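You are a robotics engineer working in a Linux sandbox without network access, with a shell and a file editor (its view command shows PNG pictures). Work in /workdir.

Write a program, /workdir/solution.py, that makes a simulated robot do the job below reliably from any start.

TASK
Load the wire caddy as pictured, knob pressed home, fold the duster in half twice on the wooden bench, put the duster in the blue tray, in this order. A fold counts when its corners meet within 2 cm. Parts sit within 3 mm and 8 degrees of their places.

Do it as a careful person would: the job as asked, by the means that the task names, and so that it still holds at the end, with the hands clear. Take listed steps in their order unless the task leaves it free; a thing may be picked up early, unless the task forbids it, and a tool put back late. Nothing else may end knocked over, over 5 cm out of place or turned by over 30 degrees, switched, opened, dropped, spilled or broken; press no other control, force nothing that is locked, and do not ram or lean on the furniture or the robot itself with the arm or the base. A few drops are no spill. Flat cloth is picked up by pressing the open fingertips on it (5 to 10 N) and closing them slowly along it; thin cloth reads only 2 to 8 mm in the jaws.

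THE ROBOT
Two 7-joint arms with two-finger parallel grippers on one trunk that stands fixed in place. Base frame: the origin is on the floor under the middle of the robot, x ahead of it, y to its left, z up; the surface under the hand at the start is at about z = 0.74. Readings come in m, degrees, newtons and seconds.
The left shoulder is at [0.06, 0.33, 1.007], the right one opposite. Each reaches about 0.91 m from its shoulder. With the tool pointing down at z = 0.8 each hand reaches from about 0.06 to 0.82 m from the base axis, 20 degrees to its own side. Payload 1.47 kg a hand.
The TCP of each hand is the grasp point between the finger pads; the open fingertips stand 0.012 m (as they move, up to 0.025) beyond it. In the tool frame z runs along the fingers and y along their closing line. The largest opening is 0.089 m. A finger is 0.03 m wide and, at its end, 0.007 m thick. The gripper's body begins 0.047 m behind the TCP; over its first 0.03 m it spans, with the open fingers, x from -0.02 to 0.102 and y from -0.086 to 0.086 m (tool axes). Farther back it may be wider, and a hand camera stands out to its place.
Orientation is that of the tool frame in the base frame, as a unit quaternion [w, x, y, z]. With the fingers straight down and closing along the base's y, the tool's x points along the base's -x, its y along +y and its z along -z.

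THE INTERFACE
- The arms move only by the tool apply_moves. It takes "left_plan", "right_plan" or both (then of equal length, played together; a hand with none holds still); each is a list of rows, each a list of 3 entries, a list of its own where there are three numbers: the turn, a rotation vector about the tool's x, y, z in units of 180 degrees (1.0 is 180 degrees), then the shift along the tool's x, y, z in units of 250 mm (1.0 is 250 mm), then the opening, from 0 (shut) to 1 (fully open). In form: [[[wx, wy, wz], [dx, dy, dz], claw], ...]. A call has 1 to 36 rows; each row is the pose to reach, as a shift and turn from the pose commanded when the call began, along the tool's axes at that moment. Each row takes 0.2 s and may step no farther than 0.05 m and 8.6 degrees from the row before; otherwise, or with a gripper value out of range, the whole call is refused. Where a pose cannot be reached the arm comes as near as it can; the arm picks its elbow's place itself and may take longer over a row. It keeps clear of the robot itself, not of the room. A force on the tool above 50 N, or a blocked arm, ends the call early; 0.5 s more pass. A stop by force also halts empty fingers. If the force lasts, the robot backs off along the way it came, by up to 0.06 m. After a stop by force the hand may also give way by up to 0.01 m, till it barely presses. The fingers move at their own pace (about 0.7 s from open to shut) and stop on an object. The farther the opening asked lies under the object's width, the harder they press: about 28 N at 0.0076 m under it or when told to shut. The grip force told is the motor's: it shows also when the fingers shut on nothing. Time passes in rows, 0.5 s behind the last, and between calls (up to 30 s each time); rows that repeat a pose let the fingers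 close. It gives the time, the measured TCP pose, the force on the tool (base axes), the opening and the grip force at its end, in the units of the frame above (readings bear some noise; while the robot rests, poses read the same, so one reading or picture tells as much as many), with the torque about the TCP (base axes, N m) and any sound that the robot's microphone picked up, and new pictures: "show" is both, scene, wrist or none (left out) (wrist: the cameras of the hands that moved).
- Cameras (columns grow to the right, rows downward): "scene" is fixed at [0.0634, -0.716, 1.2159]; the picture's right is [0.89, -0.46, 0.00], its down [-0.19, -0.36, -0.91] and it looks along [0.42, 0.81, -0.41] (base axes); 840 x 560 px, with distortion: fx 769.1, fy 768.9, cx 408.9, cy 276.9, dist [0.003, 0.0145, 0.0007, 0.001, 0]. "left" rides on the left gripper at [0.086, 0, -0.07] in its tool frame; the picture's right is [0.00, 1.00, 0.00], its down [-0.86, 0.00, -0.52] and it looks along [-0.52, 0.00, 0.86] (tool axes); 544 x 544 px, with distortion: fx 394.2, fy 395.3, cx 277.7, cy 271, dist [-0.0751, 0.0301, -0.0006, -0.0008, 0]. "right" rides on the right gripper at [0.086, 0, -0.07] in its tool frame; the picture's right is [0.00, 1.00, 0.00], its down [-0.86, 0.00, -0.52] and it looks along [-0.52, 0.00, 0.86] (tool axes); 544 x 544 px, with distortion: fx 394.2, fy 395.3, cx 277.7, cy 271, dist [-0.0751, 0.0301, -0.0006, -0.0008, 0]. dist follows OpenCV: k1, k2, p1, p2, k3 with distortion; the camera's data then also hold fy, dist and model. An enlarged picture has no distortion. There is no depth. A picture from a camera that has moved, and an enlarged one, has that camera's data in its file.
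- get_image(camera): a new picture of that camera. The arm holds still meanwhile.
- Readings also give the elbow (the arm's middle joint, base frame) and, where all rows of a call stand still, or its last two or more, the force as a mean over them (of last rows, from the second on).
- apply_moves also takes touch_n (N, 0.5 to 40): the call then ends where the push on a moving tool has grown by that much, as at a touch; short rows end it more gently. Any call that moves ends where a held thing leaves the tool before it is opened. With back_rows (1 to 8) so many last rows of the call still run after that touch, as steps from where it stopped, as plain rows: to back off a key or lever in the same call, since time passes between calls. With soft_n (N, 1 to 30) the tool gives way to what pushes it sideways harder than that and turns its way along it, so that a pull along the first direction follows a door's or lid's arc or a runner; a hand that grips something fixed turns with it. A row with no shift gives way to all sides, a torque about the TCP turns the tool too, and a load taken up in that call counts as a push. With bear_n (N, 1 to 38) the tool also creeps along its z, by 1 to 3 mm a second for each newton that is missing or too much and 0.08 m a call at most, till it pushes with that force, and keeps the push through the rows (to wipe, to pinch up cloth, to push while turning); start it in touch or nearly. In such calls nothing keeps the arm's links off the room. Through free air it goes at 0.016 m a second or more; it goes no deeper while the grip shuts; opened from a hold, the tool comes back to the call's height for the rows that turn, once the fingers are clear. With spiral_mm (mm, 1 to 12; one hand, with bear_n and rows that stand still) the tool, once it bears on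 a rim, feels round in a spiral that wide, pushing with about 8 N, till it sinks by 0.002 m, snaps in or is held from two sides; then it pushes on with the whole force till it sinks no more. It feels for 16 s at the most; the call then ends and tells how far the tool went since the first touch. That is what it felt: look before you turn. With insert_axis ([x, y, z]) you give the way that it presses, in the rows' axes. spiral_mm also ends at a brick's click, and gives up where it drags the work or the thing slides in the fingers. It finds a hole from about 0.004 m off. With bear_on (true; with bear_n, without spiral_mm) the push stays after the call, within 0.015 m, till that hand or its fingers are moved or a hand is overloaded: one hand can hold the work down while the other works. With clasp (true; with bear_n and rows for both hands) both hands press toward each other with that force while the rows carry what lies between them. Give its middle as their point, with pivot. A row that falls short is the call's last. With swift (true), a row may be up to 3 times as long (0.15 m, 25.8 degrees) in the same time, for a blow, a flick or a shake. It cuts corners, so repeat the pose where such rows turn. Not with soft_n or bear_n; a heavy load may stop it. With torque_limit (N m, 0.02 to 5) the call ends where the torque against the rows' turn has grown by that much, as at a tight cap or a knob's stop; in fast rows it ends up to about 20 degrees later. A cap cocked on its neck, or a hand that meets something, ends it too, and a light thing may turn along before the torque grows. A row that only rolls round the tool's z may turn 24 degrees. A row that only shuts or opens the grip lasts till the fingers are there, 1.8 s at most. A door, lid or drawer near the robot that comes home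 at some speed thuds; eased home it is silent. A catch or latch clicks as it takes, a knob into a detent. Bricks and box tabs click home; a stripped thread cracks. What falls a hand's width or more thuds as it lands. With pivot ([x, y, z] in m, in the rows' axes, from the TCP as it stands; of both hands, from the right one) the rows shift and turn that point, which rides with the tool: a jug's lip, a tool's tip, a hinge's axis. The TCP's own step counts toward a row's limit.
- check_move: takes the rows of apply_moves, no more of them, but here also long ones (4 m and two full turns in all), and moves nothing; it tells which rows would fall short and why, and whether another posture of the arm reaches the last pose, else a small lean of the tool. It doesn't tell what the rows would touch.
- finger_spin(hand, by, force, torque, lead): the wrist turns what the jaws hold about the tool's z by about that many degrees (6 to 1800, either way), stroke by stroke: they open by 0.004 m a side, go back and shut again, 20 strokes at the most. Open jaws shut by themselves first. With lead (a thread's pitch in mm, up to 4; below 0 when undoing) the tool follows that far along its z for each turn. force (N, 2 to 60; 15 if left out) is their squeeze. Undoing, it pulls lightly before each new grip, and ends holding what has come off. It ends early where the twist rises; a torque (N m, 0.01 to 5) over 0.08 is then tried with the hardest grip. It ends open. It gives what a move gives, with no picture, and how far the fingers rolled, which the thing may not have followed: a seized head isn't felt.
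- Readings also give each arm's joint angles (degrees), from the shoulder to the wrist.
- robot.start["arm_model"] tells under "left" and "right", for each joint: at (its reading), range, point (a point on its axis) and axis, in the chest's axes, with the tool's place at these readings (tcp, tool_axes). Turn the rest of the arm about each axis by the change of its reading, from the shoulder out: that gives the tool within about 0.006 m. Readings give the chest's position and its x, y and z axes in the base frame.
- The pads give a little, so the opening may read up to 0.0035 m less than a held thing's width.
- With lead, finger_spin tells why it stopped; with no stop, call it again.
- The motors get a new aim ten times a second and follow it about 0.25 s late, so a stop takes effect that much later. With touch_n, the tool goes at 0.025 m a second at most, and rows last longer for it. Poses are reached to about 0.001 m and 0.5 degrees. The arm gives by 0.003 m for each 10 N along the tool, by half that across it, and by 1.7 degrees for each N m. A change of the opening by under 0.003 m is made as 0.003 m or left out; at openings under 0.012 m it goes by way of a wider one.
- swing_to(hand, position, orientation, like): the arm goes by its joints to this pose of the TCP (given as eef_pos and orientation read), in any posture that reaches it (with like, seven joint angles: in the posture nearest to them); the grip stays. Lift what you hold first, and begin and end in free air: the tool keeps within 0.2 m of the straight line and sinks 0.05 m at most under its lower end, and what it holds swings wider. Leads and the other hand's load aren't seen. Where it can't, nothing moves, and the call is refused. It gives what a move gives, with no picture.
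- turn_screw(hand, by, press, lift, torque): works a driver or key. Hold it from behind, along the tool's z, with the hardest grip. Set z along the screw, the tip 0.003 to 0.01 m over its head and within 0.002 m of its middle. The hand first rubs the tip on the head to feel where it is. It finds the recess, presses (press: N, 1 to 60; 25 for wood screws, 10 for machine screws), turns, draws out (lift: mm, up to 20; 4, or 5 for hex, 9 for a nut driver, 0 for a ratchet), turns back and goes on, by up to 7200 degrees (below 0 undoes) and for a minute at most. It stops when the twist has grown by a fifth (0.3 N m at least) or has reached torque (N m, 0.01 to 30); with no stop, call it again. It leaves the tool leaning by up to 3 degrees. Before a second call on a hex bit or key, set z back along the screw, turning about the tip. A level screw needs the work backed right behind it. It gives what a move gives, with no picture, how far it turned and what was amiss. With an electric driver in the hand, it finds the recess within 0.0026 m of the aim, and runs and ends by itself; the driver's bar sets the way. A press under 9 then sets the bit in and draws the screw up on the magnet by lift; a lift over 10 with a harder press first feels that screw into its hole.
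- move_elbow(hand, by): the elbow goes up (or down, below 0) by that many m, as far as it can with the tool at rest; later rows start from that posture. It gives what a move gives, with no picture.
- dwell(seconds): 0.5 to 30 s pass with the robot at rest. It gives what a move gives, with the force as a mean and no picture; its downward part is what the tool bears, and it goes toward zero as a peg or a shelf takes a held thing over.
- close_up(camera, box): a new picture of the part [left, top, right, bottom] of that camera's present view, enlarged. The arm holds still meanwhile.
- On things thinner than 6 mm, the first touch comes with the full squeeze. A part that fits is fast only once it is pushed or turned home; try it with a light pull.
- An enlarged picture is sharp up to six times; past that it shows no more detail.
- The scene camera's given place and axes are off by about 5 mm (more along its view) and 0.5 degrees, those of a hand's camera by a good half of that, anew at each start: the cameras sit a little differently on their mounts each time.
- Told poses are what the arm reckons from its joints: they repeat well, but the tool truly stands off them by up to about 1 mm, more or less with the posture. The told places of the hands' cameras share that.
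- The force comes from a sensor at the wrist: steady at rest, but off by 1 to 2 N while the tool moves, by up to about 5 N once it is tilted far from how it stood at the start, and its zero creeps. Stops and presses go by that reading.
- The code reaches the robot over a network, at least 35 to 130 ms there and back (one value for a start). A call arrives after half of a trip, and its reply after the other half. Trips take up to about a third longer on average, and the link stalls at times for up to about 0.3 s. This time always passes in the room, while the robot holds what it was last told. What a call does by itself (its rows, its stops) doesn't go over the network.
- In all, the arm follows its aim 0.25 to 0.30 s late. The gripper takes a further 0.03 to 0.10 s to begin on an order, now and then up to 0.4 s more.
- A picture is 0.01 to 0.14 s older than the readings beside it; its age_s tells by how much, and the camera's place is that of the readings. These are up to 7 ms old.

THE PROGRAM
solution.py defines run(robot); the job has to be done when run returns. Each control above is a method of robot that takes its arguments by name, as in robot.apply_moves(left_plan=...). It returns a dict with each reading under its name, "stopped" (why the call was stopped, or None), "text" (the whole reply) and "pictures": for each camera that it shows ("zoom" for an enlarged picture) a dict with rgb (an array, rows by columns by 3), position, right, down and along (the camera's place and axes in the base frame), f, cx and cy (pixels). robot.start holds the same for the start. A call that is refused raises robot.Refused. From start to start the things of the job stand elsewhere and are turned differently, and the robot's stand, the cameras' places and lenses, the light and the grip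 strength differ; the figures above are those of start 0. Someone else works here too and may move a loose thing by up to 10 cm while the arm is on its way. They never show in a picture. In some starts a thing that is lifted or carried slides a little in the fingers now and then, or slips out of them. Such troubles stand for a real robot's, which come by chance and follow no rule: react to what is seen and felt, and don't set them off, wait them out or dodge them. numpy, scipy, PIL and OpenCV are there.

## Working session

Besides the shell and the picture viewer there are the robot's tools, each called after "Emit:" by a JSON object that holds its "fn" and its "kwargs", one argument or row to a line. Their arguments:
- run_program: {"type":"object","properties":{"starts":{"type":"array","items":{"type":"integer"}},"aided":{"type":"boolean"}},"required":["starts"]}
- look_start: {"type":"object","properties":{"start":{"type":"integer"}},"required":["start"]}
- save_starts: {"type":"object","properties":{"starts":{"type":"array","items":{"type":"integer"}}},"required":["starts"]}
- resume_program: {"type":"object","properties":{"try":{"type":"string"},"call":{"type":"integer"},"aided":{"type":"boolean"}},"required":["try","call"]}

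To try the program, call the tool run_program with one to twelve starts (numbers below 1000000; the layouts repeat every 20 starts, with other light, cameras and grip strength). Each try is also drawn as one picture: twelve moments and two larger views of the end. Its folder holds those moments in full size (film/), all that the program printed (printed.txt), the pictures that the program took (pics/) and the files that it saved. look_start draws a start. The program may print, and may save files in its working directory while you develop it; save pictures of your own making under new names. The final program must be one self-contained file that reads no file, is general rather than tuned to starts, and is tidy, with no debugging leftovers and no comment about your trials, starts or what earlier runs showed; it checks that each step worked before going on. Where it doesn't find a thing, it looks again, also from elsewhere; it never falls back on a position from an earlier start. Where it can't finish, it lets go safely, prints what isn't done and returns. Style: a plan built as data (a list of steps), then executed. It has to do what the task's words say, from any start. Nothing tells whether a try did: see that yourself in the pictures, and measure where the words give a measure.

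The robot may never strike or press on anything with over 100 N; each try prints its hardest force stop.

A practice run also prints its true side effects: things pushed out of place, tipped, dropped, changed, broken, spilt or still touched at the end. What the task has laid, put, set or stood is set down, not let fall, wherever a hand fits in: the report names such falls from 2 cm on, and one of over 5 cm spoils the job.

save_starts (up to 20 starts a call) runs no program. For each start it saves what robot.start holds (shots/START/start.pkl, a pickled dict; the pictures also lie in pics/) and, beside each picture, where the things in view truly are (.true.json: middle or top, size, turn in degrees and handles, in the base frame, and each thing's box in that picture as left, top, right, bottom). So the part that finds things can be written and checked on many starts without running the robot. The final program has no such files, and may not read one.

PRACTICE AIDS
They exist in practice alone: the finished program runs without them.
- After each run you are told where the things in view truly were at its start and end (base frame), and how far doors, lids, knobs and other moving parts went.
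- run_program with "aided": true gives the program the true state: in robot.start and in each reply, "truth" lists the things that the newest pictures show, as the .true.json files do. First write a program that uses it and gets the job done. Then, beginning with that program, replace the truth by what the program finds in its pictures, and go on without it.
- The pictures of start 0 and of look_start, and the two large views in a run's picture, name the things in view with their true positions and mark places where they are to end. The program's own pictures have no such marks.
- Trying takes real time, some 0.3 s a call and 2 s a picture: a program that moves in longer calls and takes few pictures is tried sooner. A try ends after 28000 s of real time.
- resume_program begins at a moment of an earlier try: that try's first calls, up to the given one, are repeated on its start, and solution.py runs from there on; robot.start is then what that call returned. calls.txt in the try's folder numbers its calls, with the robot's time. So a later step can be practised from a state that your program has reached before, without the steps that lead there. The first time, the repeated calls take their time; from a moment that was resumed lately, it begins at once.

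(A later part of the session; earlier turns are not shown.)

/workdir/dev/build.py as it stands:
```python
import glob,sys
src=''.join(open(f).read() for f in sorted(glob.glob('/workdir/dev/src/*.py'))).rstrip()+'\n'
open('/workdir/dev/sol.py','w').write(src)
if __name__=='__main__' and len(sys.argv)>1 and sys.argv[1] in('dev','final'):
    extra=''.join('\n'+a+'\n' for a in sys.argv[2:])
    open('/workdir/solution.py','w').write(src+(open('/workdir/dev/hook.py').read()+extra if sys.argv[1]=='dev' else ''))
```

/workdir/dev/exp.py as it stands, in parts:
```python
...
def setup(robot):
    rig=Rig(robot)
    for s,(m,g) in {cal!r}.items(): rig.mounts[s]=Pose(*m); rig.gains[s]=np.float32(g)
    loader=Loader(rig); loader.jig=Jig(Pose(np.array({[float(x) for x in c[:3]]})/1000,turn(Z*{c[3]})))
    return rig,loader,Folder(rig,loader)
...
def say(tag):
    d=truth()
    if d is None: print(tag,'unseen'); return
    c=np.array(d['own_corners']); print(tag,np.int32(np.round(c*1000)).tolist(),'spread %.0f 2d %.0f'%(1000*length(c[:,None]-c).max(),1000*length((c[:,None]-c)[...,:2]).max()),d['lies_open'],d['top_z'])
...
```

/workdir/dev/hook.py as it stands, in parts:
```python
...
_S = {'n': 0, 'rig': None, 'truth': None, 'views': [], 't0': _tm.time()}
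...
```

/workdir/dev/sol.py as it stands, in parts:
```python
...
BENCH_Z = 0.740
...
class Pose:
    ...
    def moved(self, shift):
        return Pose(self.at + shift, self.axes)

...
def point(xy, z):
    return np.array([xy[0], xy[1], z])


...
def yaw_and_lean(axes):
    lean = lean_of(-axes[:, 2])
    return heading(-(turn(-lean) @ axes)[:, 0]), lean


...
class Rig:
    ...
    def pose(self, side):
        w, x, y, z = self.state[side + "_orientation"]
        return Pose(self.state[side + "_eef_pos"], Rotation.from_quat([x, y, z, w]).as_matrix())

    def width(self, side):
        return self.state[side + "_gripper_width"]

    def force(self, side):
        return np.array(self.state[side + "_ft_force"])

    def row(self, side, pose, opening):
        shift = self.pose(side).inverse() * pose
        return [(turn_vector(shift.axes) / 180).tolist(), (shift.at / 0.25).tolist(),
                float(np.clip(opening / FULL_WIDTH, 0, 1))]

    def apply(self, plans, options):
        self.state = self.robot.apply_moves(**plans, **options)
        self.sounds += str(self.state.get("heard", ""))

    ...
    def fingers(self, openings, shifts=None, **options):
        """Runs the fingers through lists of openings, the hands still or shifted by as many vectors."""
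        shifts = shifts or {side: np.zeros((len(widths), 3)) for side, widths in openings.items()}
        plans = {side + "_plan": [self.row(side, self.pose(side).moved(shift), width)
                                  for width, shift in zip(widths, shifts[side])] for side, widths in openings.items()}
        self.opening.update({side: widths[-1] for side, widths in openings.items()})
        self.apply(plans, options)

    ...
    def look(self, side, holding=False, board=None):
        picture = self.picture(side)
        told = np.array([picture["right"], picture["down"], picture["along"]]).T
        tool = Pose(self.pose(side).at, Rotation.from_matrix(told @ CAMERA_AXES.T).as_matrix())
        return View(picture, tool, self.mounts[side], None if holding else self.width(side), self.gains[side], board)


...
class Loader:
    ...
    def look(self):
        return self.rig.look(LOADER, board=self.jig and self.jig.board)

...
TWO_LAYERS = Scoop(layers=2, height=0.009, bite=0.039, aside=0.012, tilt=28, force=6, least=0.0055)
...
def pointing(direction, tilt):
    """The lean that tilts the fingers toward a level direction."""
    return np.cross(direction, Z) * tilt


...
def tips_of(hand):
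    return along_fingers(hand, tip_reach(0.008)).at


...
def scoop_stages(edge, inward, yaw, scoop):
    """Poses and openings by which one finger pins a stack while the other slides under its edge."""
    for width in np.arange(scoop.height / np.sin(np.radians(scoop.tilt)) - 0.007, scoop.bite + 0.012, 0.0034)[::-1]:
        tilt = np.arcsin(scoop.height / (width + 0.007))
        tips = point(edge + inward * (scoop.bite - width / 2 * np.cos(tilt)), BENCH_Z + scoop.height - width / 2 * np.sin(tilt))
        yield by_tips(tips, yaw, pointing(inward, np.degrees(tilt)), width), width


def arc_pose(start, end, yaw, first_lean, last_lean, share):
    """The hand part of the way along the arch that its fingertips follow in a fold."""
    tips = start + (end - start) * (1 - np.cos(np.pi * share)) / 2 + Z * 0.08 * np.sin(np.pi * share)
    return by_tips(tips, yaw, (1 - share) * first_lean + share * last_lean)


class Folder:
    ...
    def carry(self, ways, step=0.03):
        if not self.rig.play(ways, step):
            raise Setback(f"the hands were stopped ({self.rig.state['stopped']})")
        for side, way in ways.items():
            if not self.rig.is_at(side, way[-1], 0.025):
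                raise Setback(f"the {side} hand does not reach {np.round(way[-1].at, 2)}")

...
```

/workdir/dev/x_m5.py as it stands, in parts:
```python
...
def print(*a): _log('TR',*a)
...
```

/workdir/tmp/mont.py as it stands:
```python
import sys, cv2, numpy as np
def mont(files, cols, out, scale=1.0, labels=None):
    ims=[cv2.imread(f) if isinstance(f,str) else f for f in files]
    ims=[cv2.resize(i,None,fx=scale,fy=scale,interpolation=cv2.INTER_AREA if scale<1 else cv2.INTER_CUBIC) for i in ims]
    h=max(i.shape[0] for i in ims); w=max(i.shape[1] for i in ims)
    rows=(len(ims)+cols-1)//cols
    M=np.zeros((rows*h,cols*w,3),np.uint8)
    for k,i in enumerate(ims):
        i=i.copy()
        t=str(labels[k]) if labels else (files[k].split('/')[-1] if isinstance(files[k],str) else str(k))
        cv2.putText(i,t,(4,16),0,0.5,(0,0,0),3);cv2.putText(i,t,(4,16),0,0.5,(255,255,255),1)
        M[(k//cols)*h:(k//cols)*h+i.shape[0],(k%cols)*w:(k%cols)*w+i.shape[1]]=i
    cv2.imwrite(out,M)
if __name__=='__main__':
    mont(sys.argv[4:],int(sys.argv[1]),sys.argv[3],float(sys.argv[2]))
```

```bash
cd /workdir/runs; grep -H " TR " 031*/log.txt | sed 's/031_start//; s/.log.txt: *[0-9.]* TR//' | sort -k3,3 -k2,2 | awk '{print}' ; grep -c FAILED 031*/log.txt | tr '\n' ' '
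```

```text
190 c0 v0 x343 pre -6 z766.6 F4.8 w8.7 air 8.7 L3 16,17 L4 23,8
206 c0 v0 x343 pre -8 z767.4 F0.5 w9.2 air 8.4 L3 15,19 L4 23,6
216 c0 v0 x342 pre -7 z766.8 F7.2 w10.4 air 10.4 L3 4,29 L4 27,9
180 c1 v0 x337 pre 2 z766.8 F4.9 w8.4 air 7.1 L3 12,14 L4 10,5
196 c1 v0 x340 pre -1 z767.1 F1.8 w8.8 air 7.6 L3 11,23 L4 21,6
201 c1 v0 x344 pre -4 z766.6 F4.8 w7.7 air 6.7 L3 -4,28 L4 21,6
181 c2 v0 x341 pre -1 z766.8 F7.5 w8.7 air 7.1 L3 13,17 L4 15,11
186 c2 v0 x342 pre 4 z766.6 F3.9 w8.0 air 6.9 L3 14,13 L4 14,7
200 c2 v0 x341 pre -3 z766.9 F4.0 w8.0 air 6.8 L3 12,13 L4 13,30
210 c2 v0 x339 pre 3 z766.7 F5.9 w8.9 air 7.8 L3 16,13 L4 16,7
190 c3 v0 x341 pre 2 z766.7 F5.2 w8.4 air 7.7 L3 19,11 L4 21,6
206 c3 v0 x341 pre 9 z766.7 F7.2 w9.2 air 8.0 L3 16,10 L4 14,6
216 c3 v0 x343 pre 5 z766.4 F5.3 w8.5 air 7.6 L3 18,12 L4 18,7
180 c4 v0 x339 pre -13 z767.4 F4.3 w10.5 air 8.7 L3 15,9 L4 19,7
196 c4 v0 x340 pre 7 z766.0 F4.3 w6.8 air 6.0 L3 18,12 L4 10,7
201 c4 v0 x342 pre 12 z767.2 F4.5 w8.4 air 7.7 L3 13,9 L4 11,4
181 c5 v0 x343 pre 7 z766.7 F5.0 w8.5 air 7.6 L3 17,10 L4 15,7
186 c5 v0 x341 pre 12 z766.6 F5.3 w8.7 air 8.0 L3 17,6 L4 14,5
200 c5 v0 x344 pre -13 z767.0 F4.7 w8.0 air 7.2 L3 4,8 L4 14,15
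210 c5 v0 x337 pre 10 z767.6 F4.9 w8.9 air 7.8 L3 19,9 L4 19,4
181 c0 v1 x341 pre -13 z766.2 F5.6 w7.1 air 6.4 L3 -14,23 L4 19,9
186 c0 v1 x342 pre -4 z766.4 F23.4 w9.2 air 8.0 L3 15,26 L4 24,10
200 c0 v1 x341 pre -6 z767.6 F17.6 w10.0 air 10.0 L3 17,23 L4 26,11
210 c0 v1 x339 pre -6 z766.9 F7.4 w9.2 air 8.5 L3 15,24 L4 26,9
190 c1 v1 x343 pre -1 z766.5 F5.2 w8.7 air 8.1 L3 18,17 L4 24,9
206 c1 v1 x343 pre 2 z766.7 F6.3 w8.8 air 7.6 L3 16,18 L4 23,5
216 c1 v1 x341 pre -2 z766.8 F5.4 w8.8 air 7.6 L3 8,20 L4 22,8
180 c2 v1 x339 pre 7 z766.6 F9.3 w8.4 air 7.7 L3 15,10 L4 14,5
196 c2 v1 x341 pre 4 z766.6 F7.6 w10.4 air 10.0 L3 13,14 L4 27,2
201 c2 v1 x344 pre -1 z766.8 F8.1 w9.1 air 7.9 L3 9,26 L4 23,8
181 c3 v1 x340 pre 2 z766.6 F8.6 w8.7 air 8.0 L3 15,14 L4 17,8
186 c3 v1 x344 pre 7 z766.3 F4.7 w8.0 air 7.1 L3 16,12 L4 15,7
200 c3 v1 x342 pre -9 z767.1 F6.4 w8.4 air 8.0 L3 5,10 L4 10,20
210 c3 v1 x338 pre 6 z766.8 F6.4 w8.5 air 8.1 L3 15,12 L4 14,7
190 c4 v1 x340 pre 5 z766.6 F8.4 w8.4 air 7.7 L3 16,12 L4 17,7
206 c4 v1 x340 pre 12 z766.9 F7.6 w9.6 air 8.0 L3 18,7 L4 15,8
216 c4 v1 x342 pre 7 z766.3 F8.1 w8.5 air 7.6 L3 15,10 L4 15,5
180 c5 v1 x335 pre -12 z767.3 F8.8 w10.5 air 8.7 L3 14,8 L4 17,8
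196 c5 v1 x341 pre 8 z766.0 F5.4 w6.8 air 4.8 L3 18,9 L4 4,2
201 c5 v1 x343 pre 12 z766.5 F6.2 w7.2 air 6.0 L3 16,12 L4 30,4
180 c0 v2 x339 pre -4 z766.5 F20.4 w9.9 air 8.4 L3 11,22 L4 19,9
196 c0 v2 x342 pre -5 z766.3 F6.7 w6.8 air 6.4 L3 -11,28 L4 19,9
201 c0 v2 x345 pre -11 z766.4 F8.7 w6.7 air 6.5 L3 -1,26 L4 22,7
181 c1 v2 x342 pre -4 z767.2 F8.6 w9.9 air 8.0 L3 18,25 L4 25,12
186 c1 v2 x344 pre 2 z766.3 F9.2 w8.7 air 7.1 L3 14,20 L4 21,9
200 c1 v2 x340 pre 0 z766.9 F9.3 w8.4 air 6.4 L3 16,8 L4 15,2
210 c1 v2 x339 pre 0 z767.2 F9.2 w9.6 air 8.1 L3 13,18 L4 16,11
190 c2 v2 x342 pre 2 z767.2 F11.3 w10.9 air 10.9 L3 12,20 L4 23,12
206 c2 v2 x342 pre 5 z767.0 F7.4 w8.0 air 7.2 L3 19,11 L4 18,7
216 c2 v2 x343 pre 3 z767.1 F8.7 w8.5 air 6.8 L3 18,15 L4 21,7
180 c3 v2 x339 pre -11 z767.0 F9.2 w9.3 air 8.1 L3 13,6 L4 19,4
196 c3 v2 x339 pre 4 z767.0 F8.4 w6.8 air 4.8 L3 12,14 L4 16,11
201 c3 v2 x343 pre 4 z766.9 F4.3 w6.5 air 5.3 L3 17,15 L4 31,10
181 c4 v2 x340 pre 4 z766.8 F8.9 w8.7 air 7.6 L3 15,13 L4 16,8
186 c4 v2 x344 pre 11 z766.4 F7.3 w8.5 air 7.6 L3 17,8 L4 11,8
200 c4 v2 x344 pre 12 z767.1 F6.9 w8.0 air 7.2 L3 13,17 L4 4,10
210 c4 v2 x337 pre 7 z766.7 F7.2 w6.7 air 4.8 L3 13,18 L4 9,11
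190 c5 v2 x340 pre 7 z766.5 F6.6 w8.1 air 7.1 L3 13,13 L4 15,7
206 c5 v2 x339 pre 13 z767.3 F9.9 w10.0 air 8.4 L3 17,5 L4 14,6
216 c5 v2 x342 pre 11 z767.0 F6.1 w8.5 air 7.6 L3 18,7 L4 13,7
031_start180/log.txt:0 031_start181/log.txt:0 031_start186/log.txt:0 031_start190/log.txt:0 031_start196/log.txt:0 031_start200/log.txt:0 031_start201/log.txt:0 031_start206/log.txt:0 031_start210/log.txt:0 031_start216/log.txt:0 
```

```bash
cd /workdir/dev; grep -n "32[0-9]\.[0-9]\|33[0-9]\.[0-9]\|34[0-9]\.[0-9]" /workdir/runs/030_start146/calls.txt | cut -c1-120 | head -30; cat x_t4.py | head -40; cat zm.py; grep -h "grip_force" /workdir/runs/030_start14[16]/log.txt | head -2 | cut -c1-50; sed -n '/STEP duster folded once/,/STEP duster folded twice/p' /workdir/runs/030*146*/log.txt | cut -c1-200 | tail -14
```

```text
164:164 322.5 s apply_moves
165:165 324.7 s apply_moves
166:166 328.1 s apply_moves
167:167 332.3 s swing_to
168:168 335.3 s apply_moves
169:169 335.4 s get_image
170:170 338.8 s apply_moves
171:171 338.9 s get_image
172:172 340.0 s apply_moves
173:173 341.6 s apply_moves
174:174 342.8 s apply_moves
175:175 345.6 s apply_moves
176:176 346.8 s apply_moves
def shot(rig,p,name,half=42):
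    pic=rig.robot.start['pictures']['scene'] if 'scene' in rig.robot.start.get('pictures',{}) else _S.setdefault('sc',None) or rig.robot.get_image(camera='scene')['pictures']['scene']
    _S['sc']=pic; d=p-pic['position']; u=pic['cx']+pic['f']*(d@pic['right'])/(d@pic['along']); v=pic['cy']+pic['f']*(d@pic['down'])/(d@pic['along'])
    r=rig.robot.close_up(camera='scene',box=[int(u-half*1.5),int(v-half),int(u+half*1.5),int(v+half)])
    cv2.imwrite(name+'.png',r['pictures']['zoom']['rgb'][...,::-1])
def run(robot):
    rig,loader,f=setup(robot); _S['cloth']=1; f.see_tray(); cloth=f.see(3); offs('start',cloth.frame)
    sc=FOUR_LAYERS._replace(**SC); off=0.012; side='right'
    ahead,inward=cloth.frame.axes[:,0],cloth.frame.axes[:,1]; edge=cloth.rim(-inward, cloth.frame.at - ahead * off)
    stages = list(scoop_stages(edge, inward, heading(-ahead), sc)); p=point(edge+inward*0.02,0.765)
    f.come_down(cloth, {side: stages[0][0]}, stages[0][1], sc.layers, 14)
    rig.fingers({side: [stages[0][1]] * 3}, bear_n=sc.force)
    rise = Z * (rig.pose(side).at - stages[0][0].at)
    n=len(stages); cuts=[1,n-9,n-7,n-5,n-3,n]
    for k,(a,b) in enumerate(zip(cuts,cuts[1:])):
        rig.apply({side + "_plan": [rig.row(side, hand.moved(rise), width) for hand, width in stages[a:b]]}, {}); shot(rig,p,'z%d'%k); print(k,rig.width(side),rig.force(side))
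    rig.fingers({side: [0.004, 0]}); shot(rig,p,'z5'); rig.look(side); offs('grip',cloth.frame,rig.width(side))
    rig.move(side,rig.pose(side).moved([0,0.01,0.025]),step=0.01); shot(rig,p+Z*0.01,'z6')
    rig.move(side,rig.pose(side).moved([0,0.02,0.035]),step=0.01); shot(rig,p+[0,.02,0.04],'z7');  rig.look(side); offs('up',cloth.frame,rig.width(side))
import sys,glob,cv2; sys.path.insert(0,'/workdir/tmp')
from mont import mont
fs=sorted(glob.glob('/workdir/runs/'+sys.argv[1]+'/z*.png'))
mont([cv2.resize(cv2.imread(f),(450,300),interpolation=cv2.INTER_AREA) for f in fs],4,'/workdir/tmp/a.png',1,[f[-6:-4] for f in fs])
 313.2 pinch -> None
 316.4    mv l <348.9 215.7 832.1 y-90 l-0.3,-9.3> F[-0.6, 0.3, -0.3] w5.9 J-23,-33,55 r <347.4 19.9 830.8 y90 l-0.1,-15.2> F[0.7, -0.1, 0.2] w5.6 J53,5,0  
 316.4      OFF left <351.8 215.2 836.1 y-90 l0.0,-9.5> [-23.3 -33.9 55.4 164.3 42.7 35.3 83.5] 
 316.4      OFF right <349.9 21.3 835.6 y90 l0.0,-15.5> [53.2 5.1 0.4 138.6 -25.4 29.6 164.9] 
 316.4   V42 left TRUE [[290, 259, 751], [289, -7, 748], [358, -8, 813], [362, 242, 811]] 0.5 0.82
 316.4 edge_shift [0.2839, 0.2147, 0.0] -0.0015
 316.4   V43 right TRUE [[290, 259, 751], [289, -7, 748], [358, -8, 813], [362, 242, 811]] 0.5 0.82
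 316.4 edge_shift [0.2852, 0.0213, 0.0] 0.002
 319.7    mv l <321.7 214.9 781.9 y-90 l0.2,-13.9> F[0.0, -0.5, 0.9] w5.9 J0,-17,36 r <316.8 22.4 781.0 y90 l0.0,-22.2> F[0.3, 0.1, 2.3] w5.6 J111,16,-51  
 322.5    fg l <321.7 215.0 781.1 y-90 l-0.0,-14.0> F[-0.1, 0.2, -0.1] w36.0 J0,-17,36 r <316.6 22.0 780.5 y90 l0.0,-22.2> F[0.5, -0.3, -0.4] w35.7 J111,16,-51  
 324.7    mv l <309.6 214.6 900.4 y-90 l-0.1,-14.0> F[-0.8, 0.2, 0.0] w36.0 J7,-51,25 r <297.3 22.5 899.7 y90 l0.0,-22.2> F[0.0, -0.5, -0.3] w35.7 J175,23,-112  
 324.7 fold_over -> None
 324.7 fold_once -> None
 324.7 === STEP duster folded twice real 771
```

```bash
cd /workdir/dev; cat > x_s3.py <<'E'
def run(robot):
    rig,loader,f=setup(robot); _S['cloth']=1; side='left'; sc=TWO_LAYERS._replace(**SC)
    st=list(scoop_stages(np.zeros(3),-Y,180,sc)); sh=(rig.pose(side).at-st[0][0].at)*[1,1,0]; st=[(h.moved(sh),w) for h,w in st]
    rig.fingers({side:[st[0][1]]*3},bear_n=sc.force); rise=Z*(rig.pose(side).at-st[0][0].at)
    n=len(st); cuts=[1,n-6,n-4,n-2,n] if CUT else [1,n]
    def shot(k):
        v=rig.look(side,holding=True); print(k,rig.width(side),rig.force(side),np.round(rig.pose(side).at*1000,1)); say(k)
        cv2.imwrite('z%s.png'%k,np.uint8(np.clip(v.rgb[190:490,50:500,::-1],0,255)))
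    for k,(a,b) in enumerate(zip(cuts,cuts[1:])):
        rig.apply({side+"_plan":[rig.row(side,h.moved(rise),w) for h,w in st[a:b]]},{}); shot(k)
    rig.fingers({side:[0.004,0]}); shot(5)
    start=rig.pose('left'); yaw,lean=yaw_and_lean(start.axes); end=point(tips_of(start)-Y*0.19,BENCH_Z+0.022)
    arc=[arc_pose(tips_of(start),end,yaw,lean,pointing(Y,22),s) for s in np.arange(1,13)/16]
    f.carry({side:arc[:2]}); shot(6); f.carry({side:arc[2:6]}); shot(7); f.carry({side:arc[6:]}); shot(8)
E
python3 exp.py 030_start146 x_s3.py "SC={};CUT=0"
```

```text
(no output)
```

Emit:
{"fn": "resume_program", "kwargs": {
  "try": "030_start146",
  "call": 173,
  "aided": true
}}

```text
start 146: the program ran to its end; ended at 352 s after 11 calls; force stops 0; side effects: dust cloth is still touched; picture: runs/032_start146/film.png
truly, at the start (base frame, m): wire reel middle [0.408, 0.529, 0.763], turned -90.0 degrees; wire reel middle [0.432, 0.345, 0.763], turned -145.0 degrees; wire reel middle [0.342, 0.588, 0.76], turned -42.0 degrees; wire reel middle [0.408, 0.445, 0.763], turned -90.0 degrees; wire reel middle [0.299, 0.357, 0.763], turned 57.0 degrees; wire reel middle [0.317, 0.469, 0.763], turned -100.0 degrees; top bar middle [0.469, 0.467, 0.758], turned -90.0 degrees; knob middle [0.522, 0.316, 0.759], turned 46.0 degrees; duster middle [0.46, 0.151, 0.758], its own corners [[0.4, 0.165, 0.743], [0.442, 0.083, 0.743], [0.553, 0.069, 0.743], [0.481, 0.3, 0.746]], 44% lying open; wooden bench top [0.645, 0.165, 0.74], turned -90.0 degrees; blue tray top [0.383, -0.193, 0.744], turned -92.0 degrees; wire caddy leaflet middle [0.716, 0.169, 0.873], turned -93.0 degrees; wire caddy board middle [0.44, 0.445, 0.748], turned -90.0 degrees; wire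 caddy middle [0.545, 0.445, 0.793], turned -90.0 degrees; red plug middle [0.519, 0.626, 0.746], turned -1.0 degrees; red plug middle [0.561, 0.626, 0.746], turned -179.0 degrees
truly, at the end (base frame, m): wire reel middle [0.545, 0.512, 0.775], turned -89.0 degrees; wire reel middle [0.546, 0.446, 0.775], turned -144.0 degrees; wire reel middle [0.546, 0.38, 0.775], turned -45.0 degrees; wire reel middle [0.545, 0.511, 0.799], turned -90.0 degrees; wire reel middle [0.546, 0.446, 0.799], turned 57.0 degrees; wire reel middle [0.545, 0.38, 0.799], turned -100.0 degrees; top bar middle [0.545, 0.446, 0.818], turned -90.0 degrees; knob middle [0.545, 0.446, 0.834], turned -164.0 degrees; duster middle [0.35, 0.068, 0.769], its own corners [[0.306, 0.088, 0.797], [0.288, -0.005, 0.744], [0.287, -0.005, 0.75], [0.294, 0.077, 0.834]], 24% lying open; wooden bench top [0.645, 0.165, 0.74], turned -90.0 degrees; blue tray top [0.383, -0.193, 0.744], turned -92.0 degrees; blue tray middle [0.383, -0.193, 0.752], turned -92.0 degrees; wire caddy leaflet middle [0.716, 0.169, 0.873], turned -93.0 degrees; wire caddy board middle [0.44, 0.445, 0.748], turned -90.0 degrees; wire caddy middle [0.545, 0.446, 0.793], turned -90.0 degrees
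0 0.0121 [-0.6  1.7  4.4] [342.  235.6 767.7]
0 [[297, 232, 747], [288, -5, 744], [287, -5, 750], [292, 246, 746]] spread 251 2d 251 0.46 0.763
5 0.0084 [-1.3 -0.2  4. ] [341.6 234.9 767.5]
5 [[297, 230, 748], [288, -5, 744], [287, -5, 750], [292, 245, 749]] spread 250 2d 250 0.46 0.764
6 0.0081 [ 0.   0.1 -0.5] [340.7 225.3 798.8]
6 [[302, 230, 761], [288, -5, 744], [287, -5, 750], [292, 238, 779]] spread 246 2d 243 0.45 0.795
7 0.0068 [-0.9  0.6 -1.1] [342.2 168.3 848.8]
7 [[306, 186, 807], [288, -5, 744], [287, -5, 750], [294, 185, 834]] spread 210 2d 192 0.35 0.845
8 0.0059 [-0.4  0.2 -1. ] [341.5  56.8 840.8]
8 [[306, 88, 797], [288, -5, 744], [287, -5, 750], [294, 77, 834]] spread 122 2d 95 0.24 0.839
```

```bash
cd /workdir/dev; python3 exp.py 030_start146 x_s3.py "SC=dict(height=.007,force=7);CUT=0"
```

```text
(no output)
```

Emit:
{"fn": "resume_program", "kwargs": {
  "try": "030_start146",
  "call": 172,
  "aided": true
}}

```text
start 146: the program ran to its end; ended at 352 s after 11 calls; force stops 0; side effects: none; picture: runs/033_start146/film.png
truly, at the start (base frame, m): wire reel middle [0.408, 0.529, 0.763], turned -90.0 degrees; wire reel middle [0.432, 0.345, 0.763], turned -145.0 degrees; wire reel middle [0.342, 0.588, 0.76], turned -42.0 degrees; wire reel middle [0.408, 0.445, 0.763], turned -90.0 degrees; wire reel middle [0.299, 0.357, 0.763], turned 57.0 degrees; wire reel middle [0.317, 0.469, 0.763], turned -100.0 degrees; top bar middle [0.469, 0.467, 0.758], turned -90.0 degrees; knob middle [0.522, 0.316, 0.759], turned 46.0 degrees; duster middle [0.46, 0.151, 0.758], its own corners [[0.4, 0.165, 0.743], [0.442, 0.083, 0.743], [0.553, 0.069, 0.743], [0.481, 0.3, 0.746]], 44% lying open; wooden bench top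 [0.645, 0.165, 0.74], turned -90.0 degrees; blue tray top [0.383, -0.193, 0.744], turned -92.0 degrees; wire caddy leaflet middle [0.716, 0.169, 0.873], turned -93.0 degrees; wire caddy board middle [0.44, 0.445, 0.748], turned -90.0 degrees; wire caddy middle [0.545, 0.445, 0.793], turned -90.0 degrees; red plug middle [0.519, 0.626, 0.746], turned -1.0 degrees; red plug middle [0.561, 0.626, 0.746], turned -179.0 degrees
truly, at the end (base frame, m): wire reel middle [0.545, 0.512, 0.775], turned -89.0 degrees; wire reel middle [0.546, 0.446, 0.775], turned -144.0 degrees; wire reel middle [0.546, 0.38, 0.775], turned -45.0 degrees; wire reel middle [0.545, 0.511, 0.799], turned -90.0 degrees; wire reel middle [0.546, 0.446, 0.799], turned 57.0 degrees; wire reel middle [0.545, 0.38, 0.799], turned -100.0 degrees; top bar middle [0.545, 0.446, 0.818], turned -90.0 degrees; knob middle [0.545, 0.446, 0.834], turned -164.0 degrees; duster middle [0.35, 0.124, 0.746], its own corners [[0.289, 0.26, 0.747], [0.289, -0.007, 0.744], [0.287, -0.007, 0.75], [0.286, 0.253, 0.752]], 50% lying open; wooden bench top [0.645, 0.165, 0.74], turned -90.0 degrees; blue tray top [0.383, -0.193, 0.744], turned -92.0 degrees; blue tray middle [0.383, -0.193, 0.752], turned -92.0 degrees; wire caddy leaflet middle [0.716, 0.169, 0.873], turned -93.0 degrees; wire caddy board middle [0.44, 0.445, 0.748], turned -90.0 degrees; wire caddy middle [0.545, 0.446, 0.793], turned -90.0 degrees
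0 0.0077 [-0.1  0.1 -0.3] [342.  233.9 784.3]
0 [[289, 260, 747], [289, -7, 744], [287, -7, 750], [286, 253, 752]] spread 267 2d 267 0.5 0.76
5 0.0 [-0.3  0.2 -0.3] [341.8 233.9 784.2]
5 [[289, 260, 747], [289, -7, 744], [287, -7, 750], [286, 253, 752]] spread 267 2d 267 0.5 0.76
6 0.0 [-0.1  0.3 -0.7] [341.5 224.1 815.3]
6 [[289, 260, 747], [289, -7, 744], [287, -7, 750], [286, 253, 752]] spread 267 2d 267 0.5 0.76
7 0.0 [-0.2  0.2 -1.2] [341.6 167.7 861.1]
7 [[289, 260, 747], [289, -7, 744], [287, -7, 750], [286, 253, 752]] spread 267 2d 267 0.5 0.76
8 0.0 [-0.2  0.1 -0.3] [342.6  55.3 843.5]
8 [[289, 260, 747], [289, -7, 744], [287, -7, 750], [286, 253, 752]] spread 267 2d 267 0.5 0.76
```

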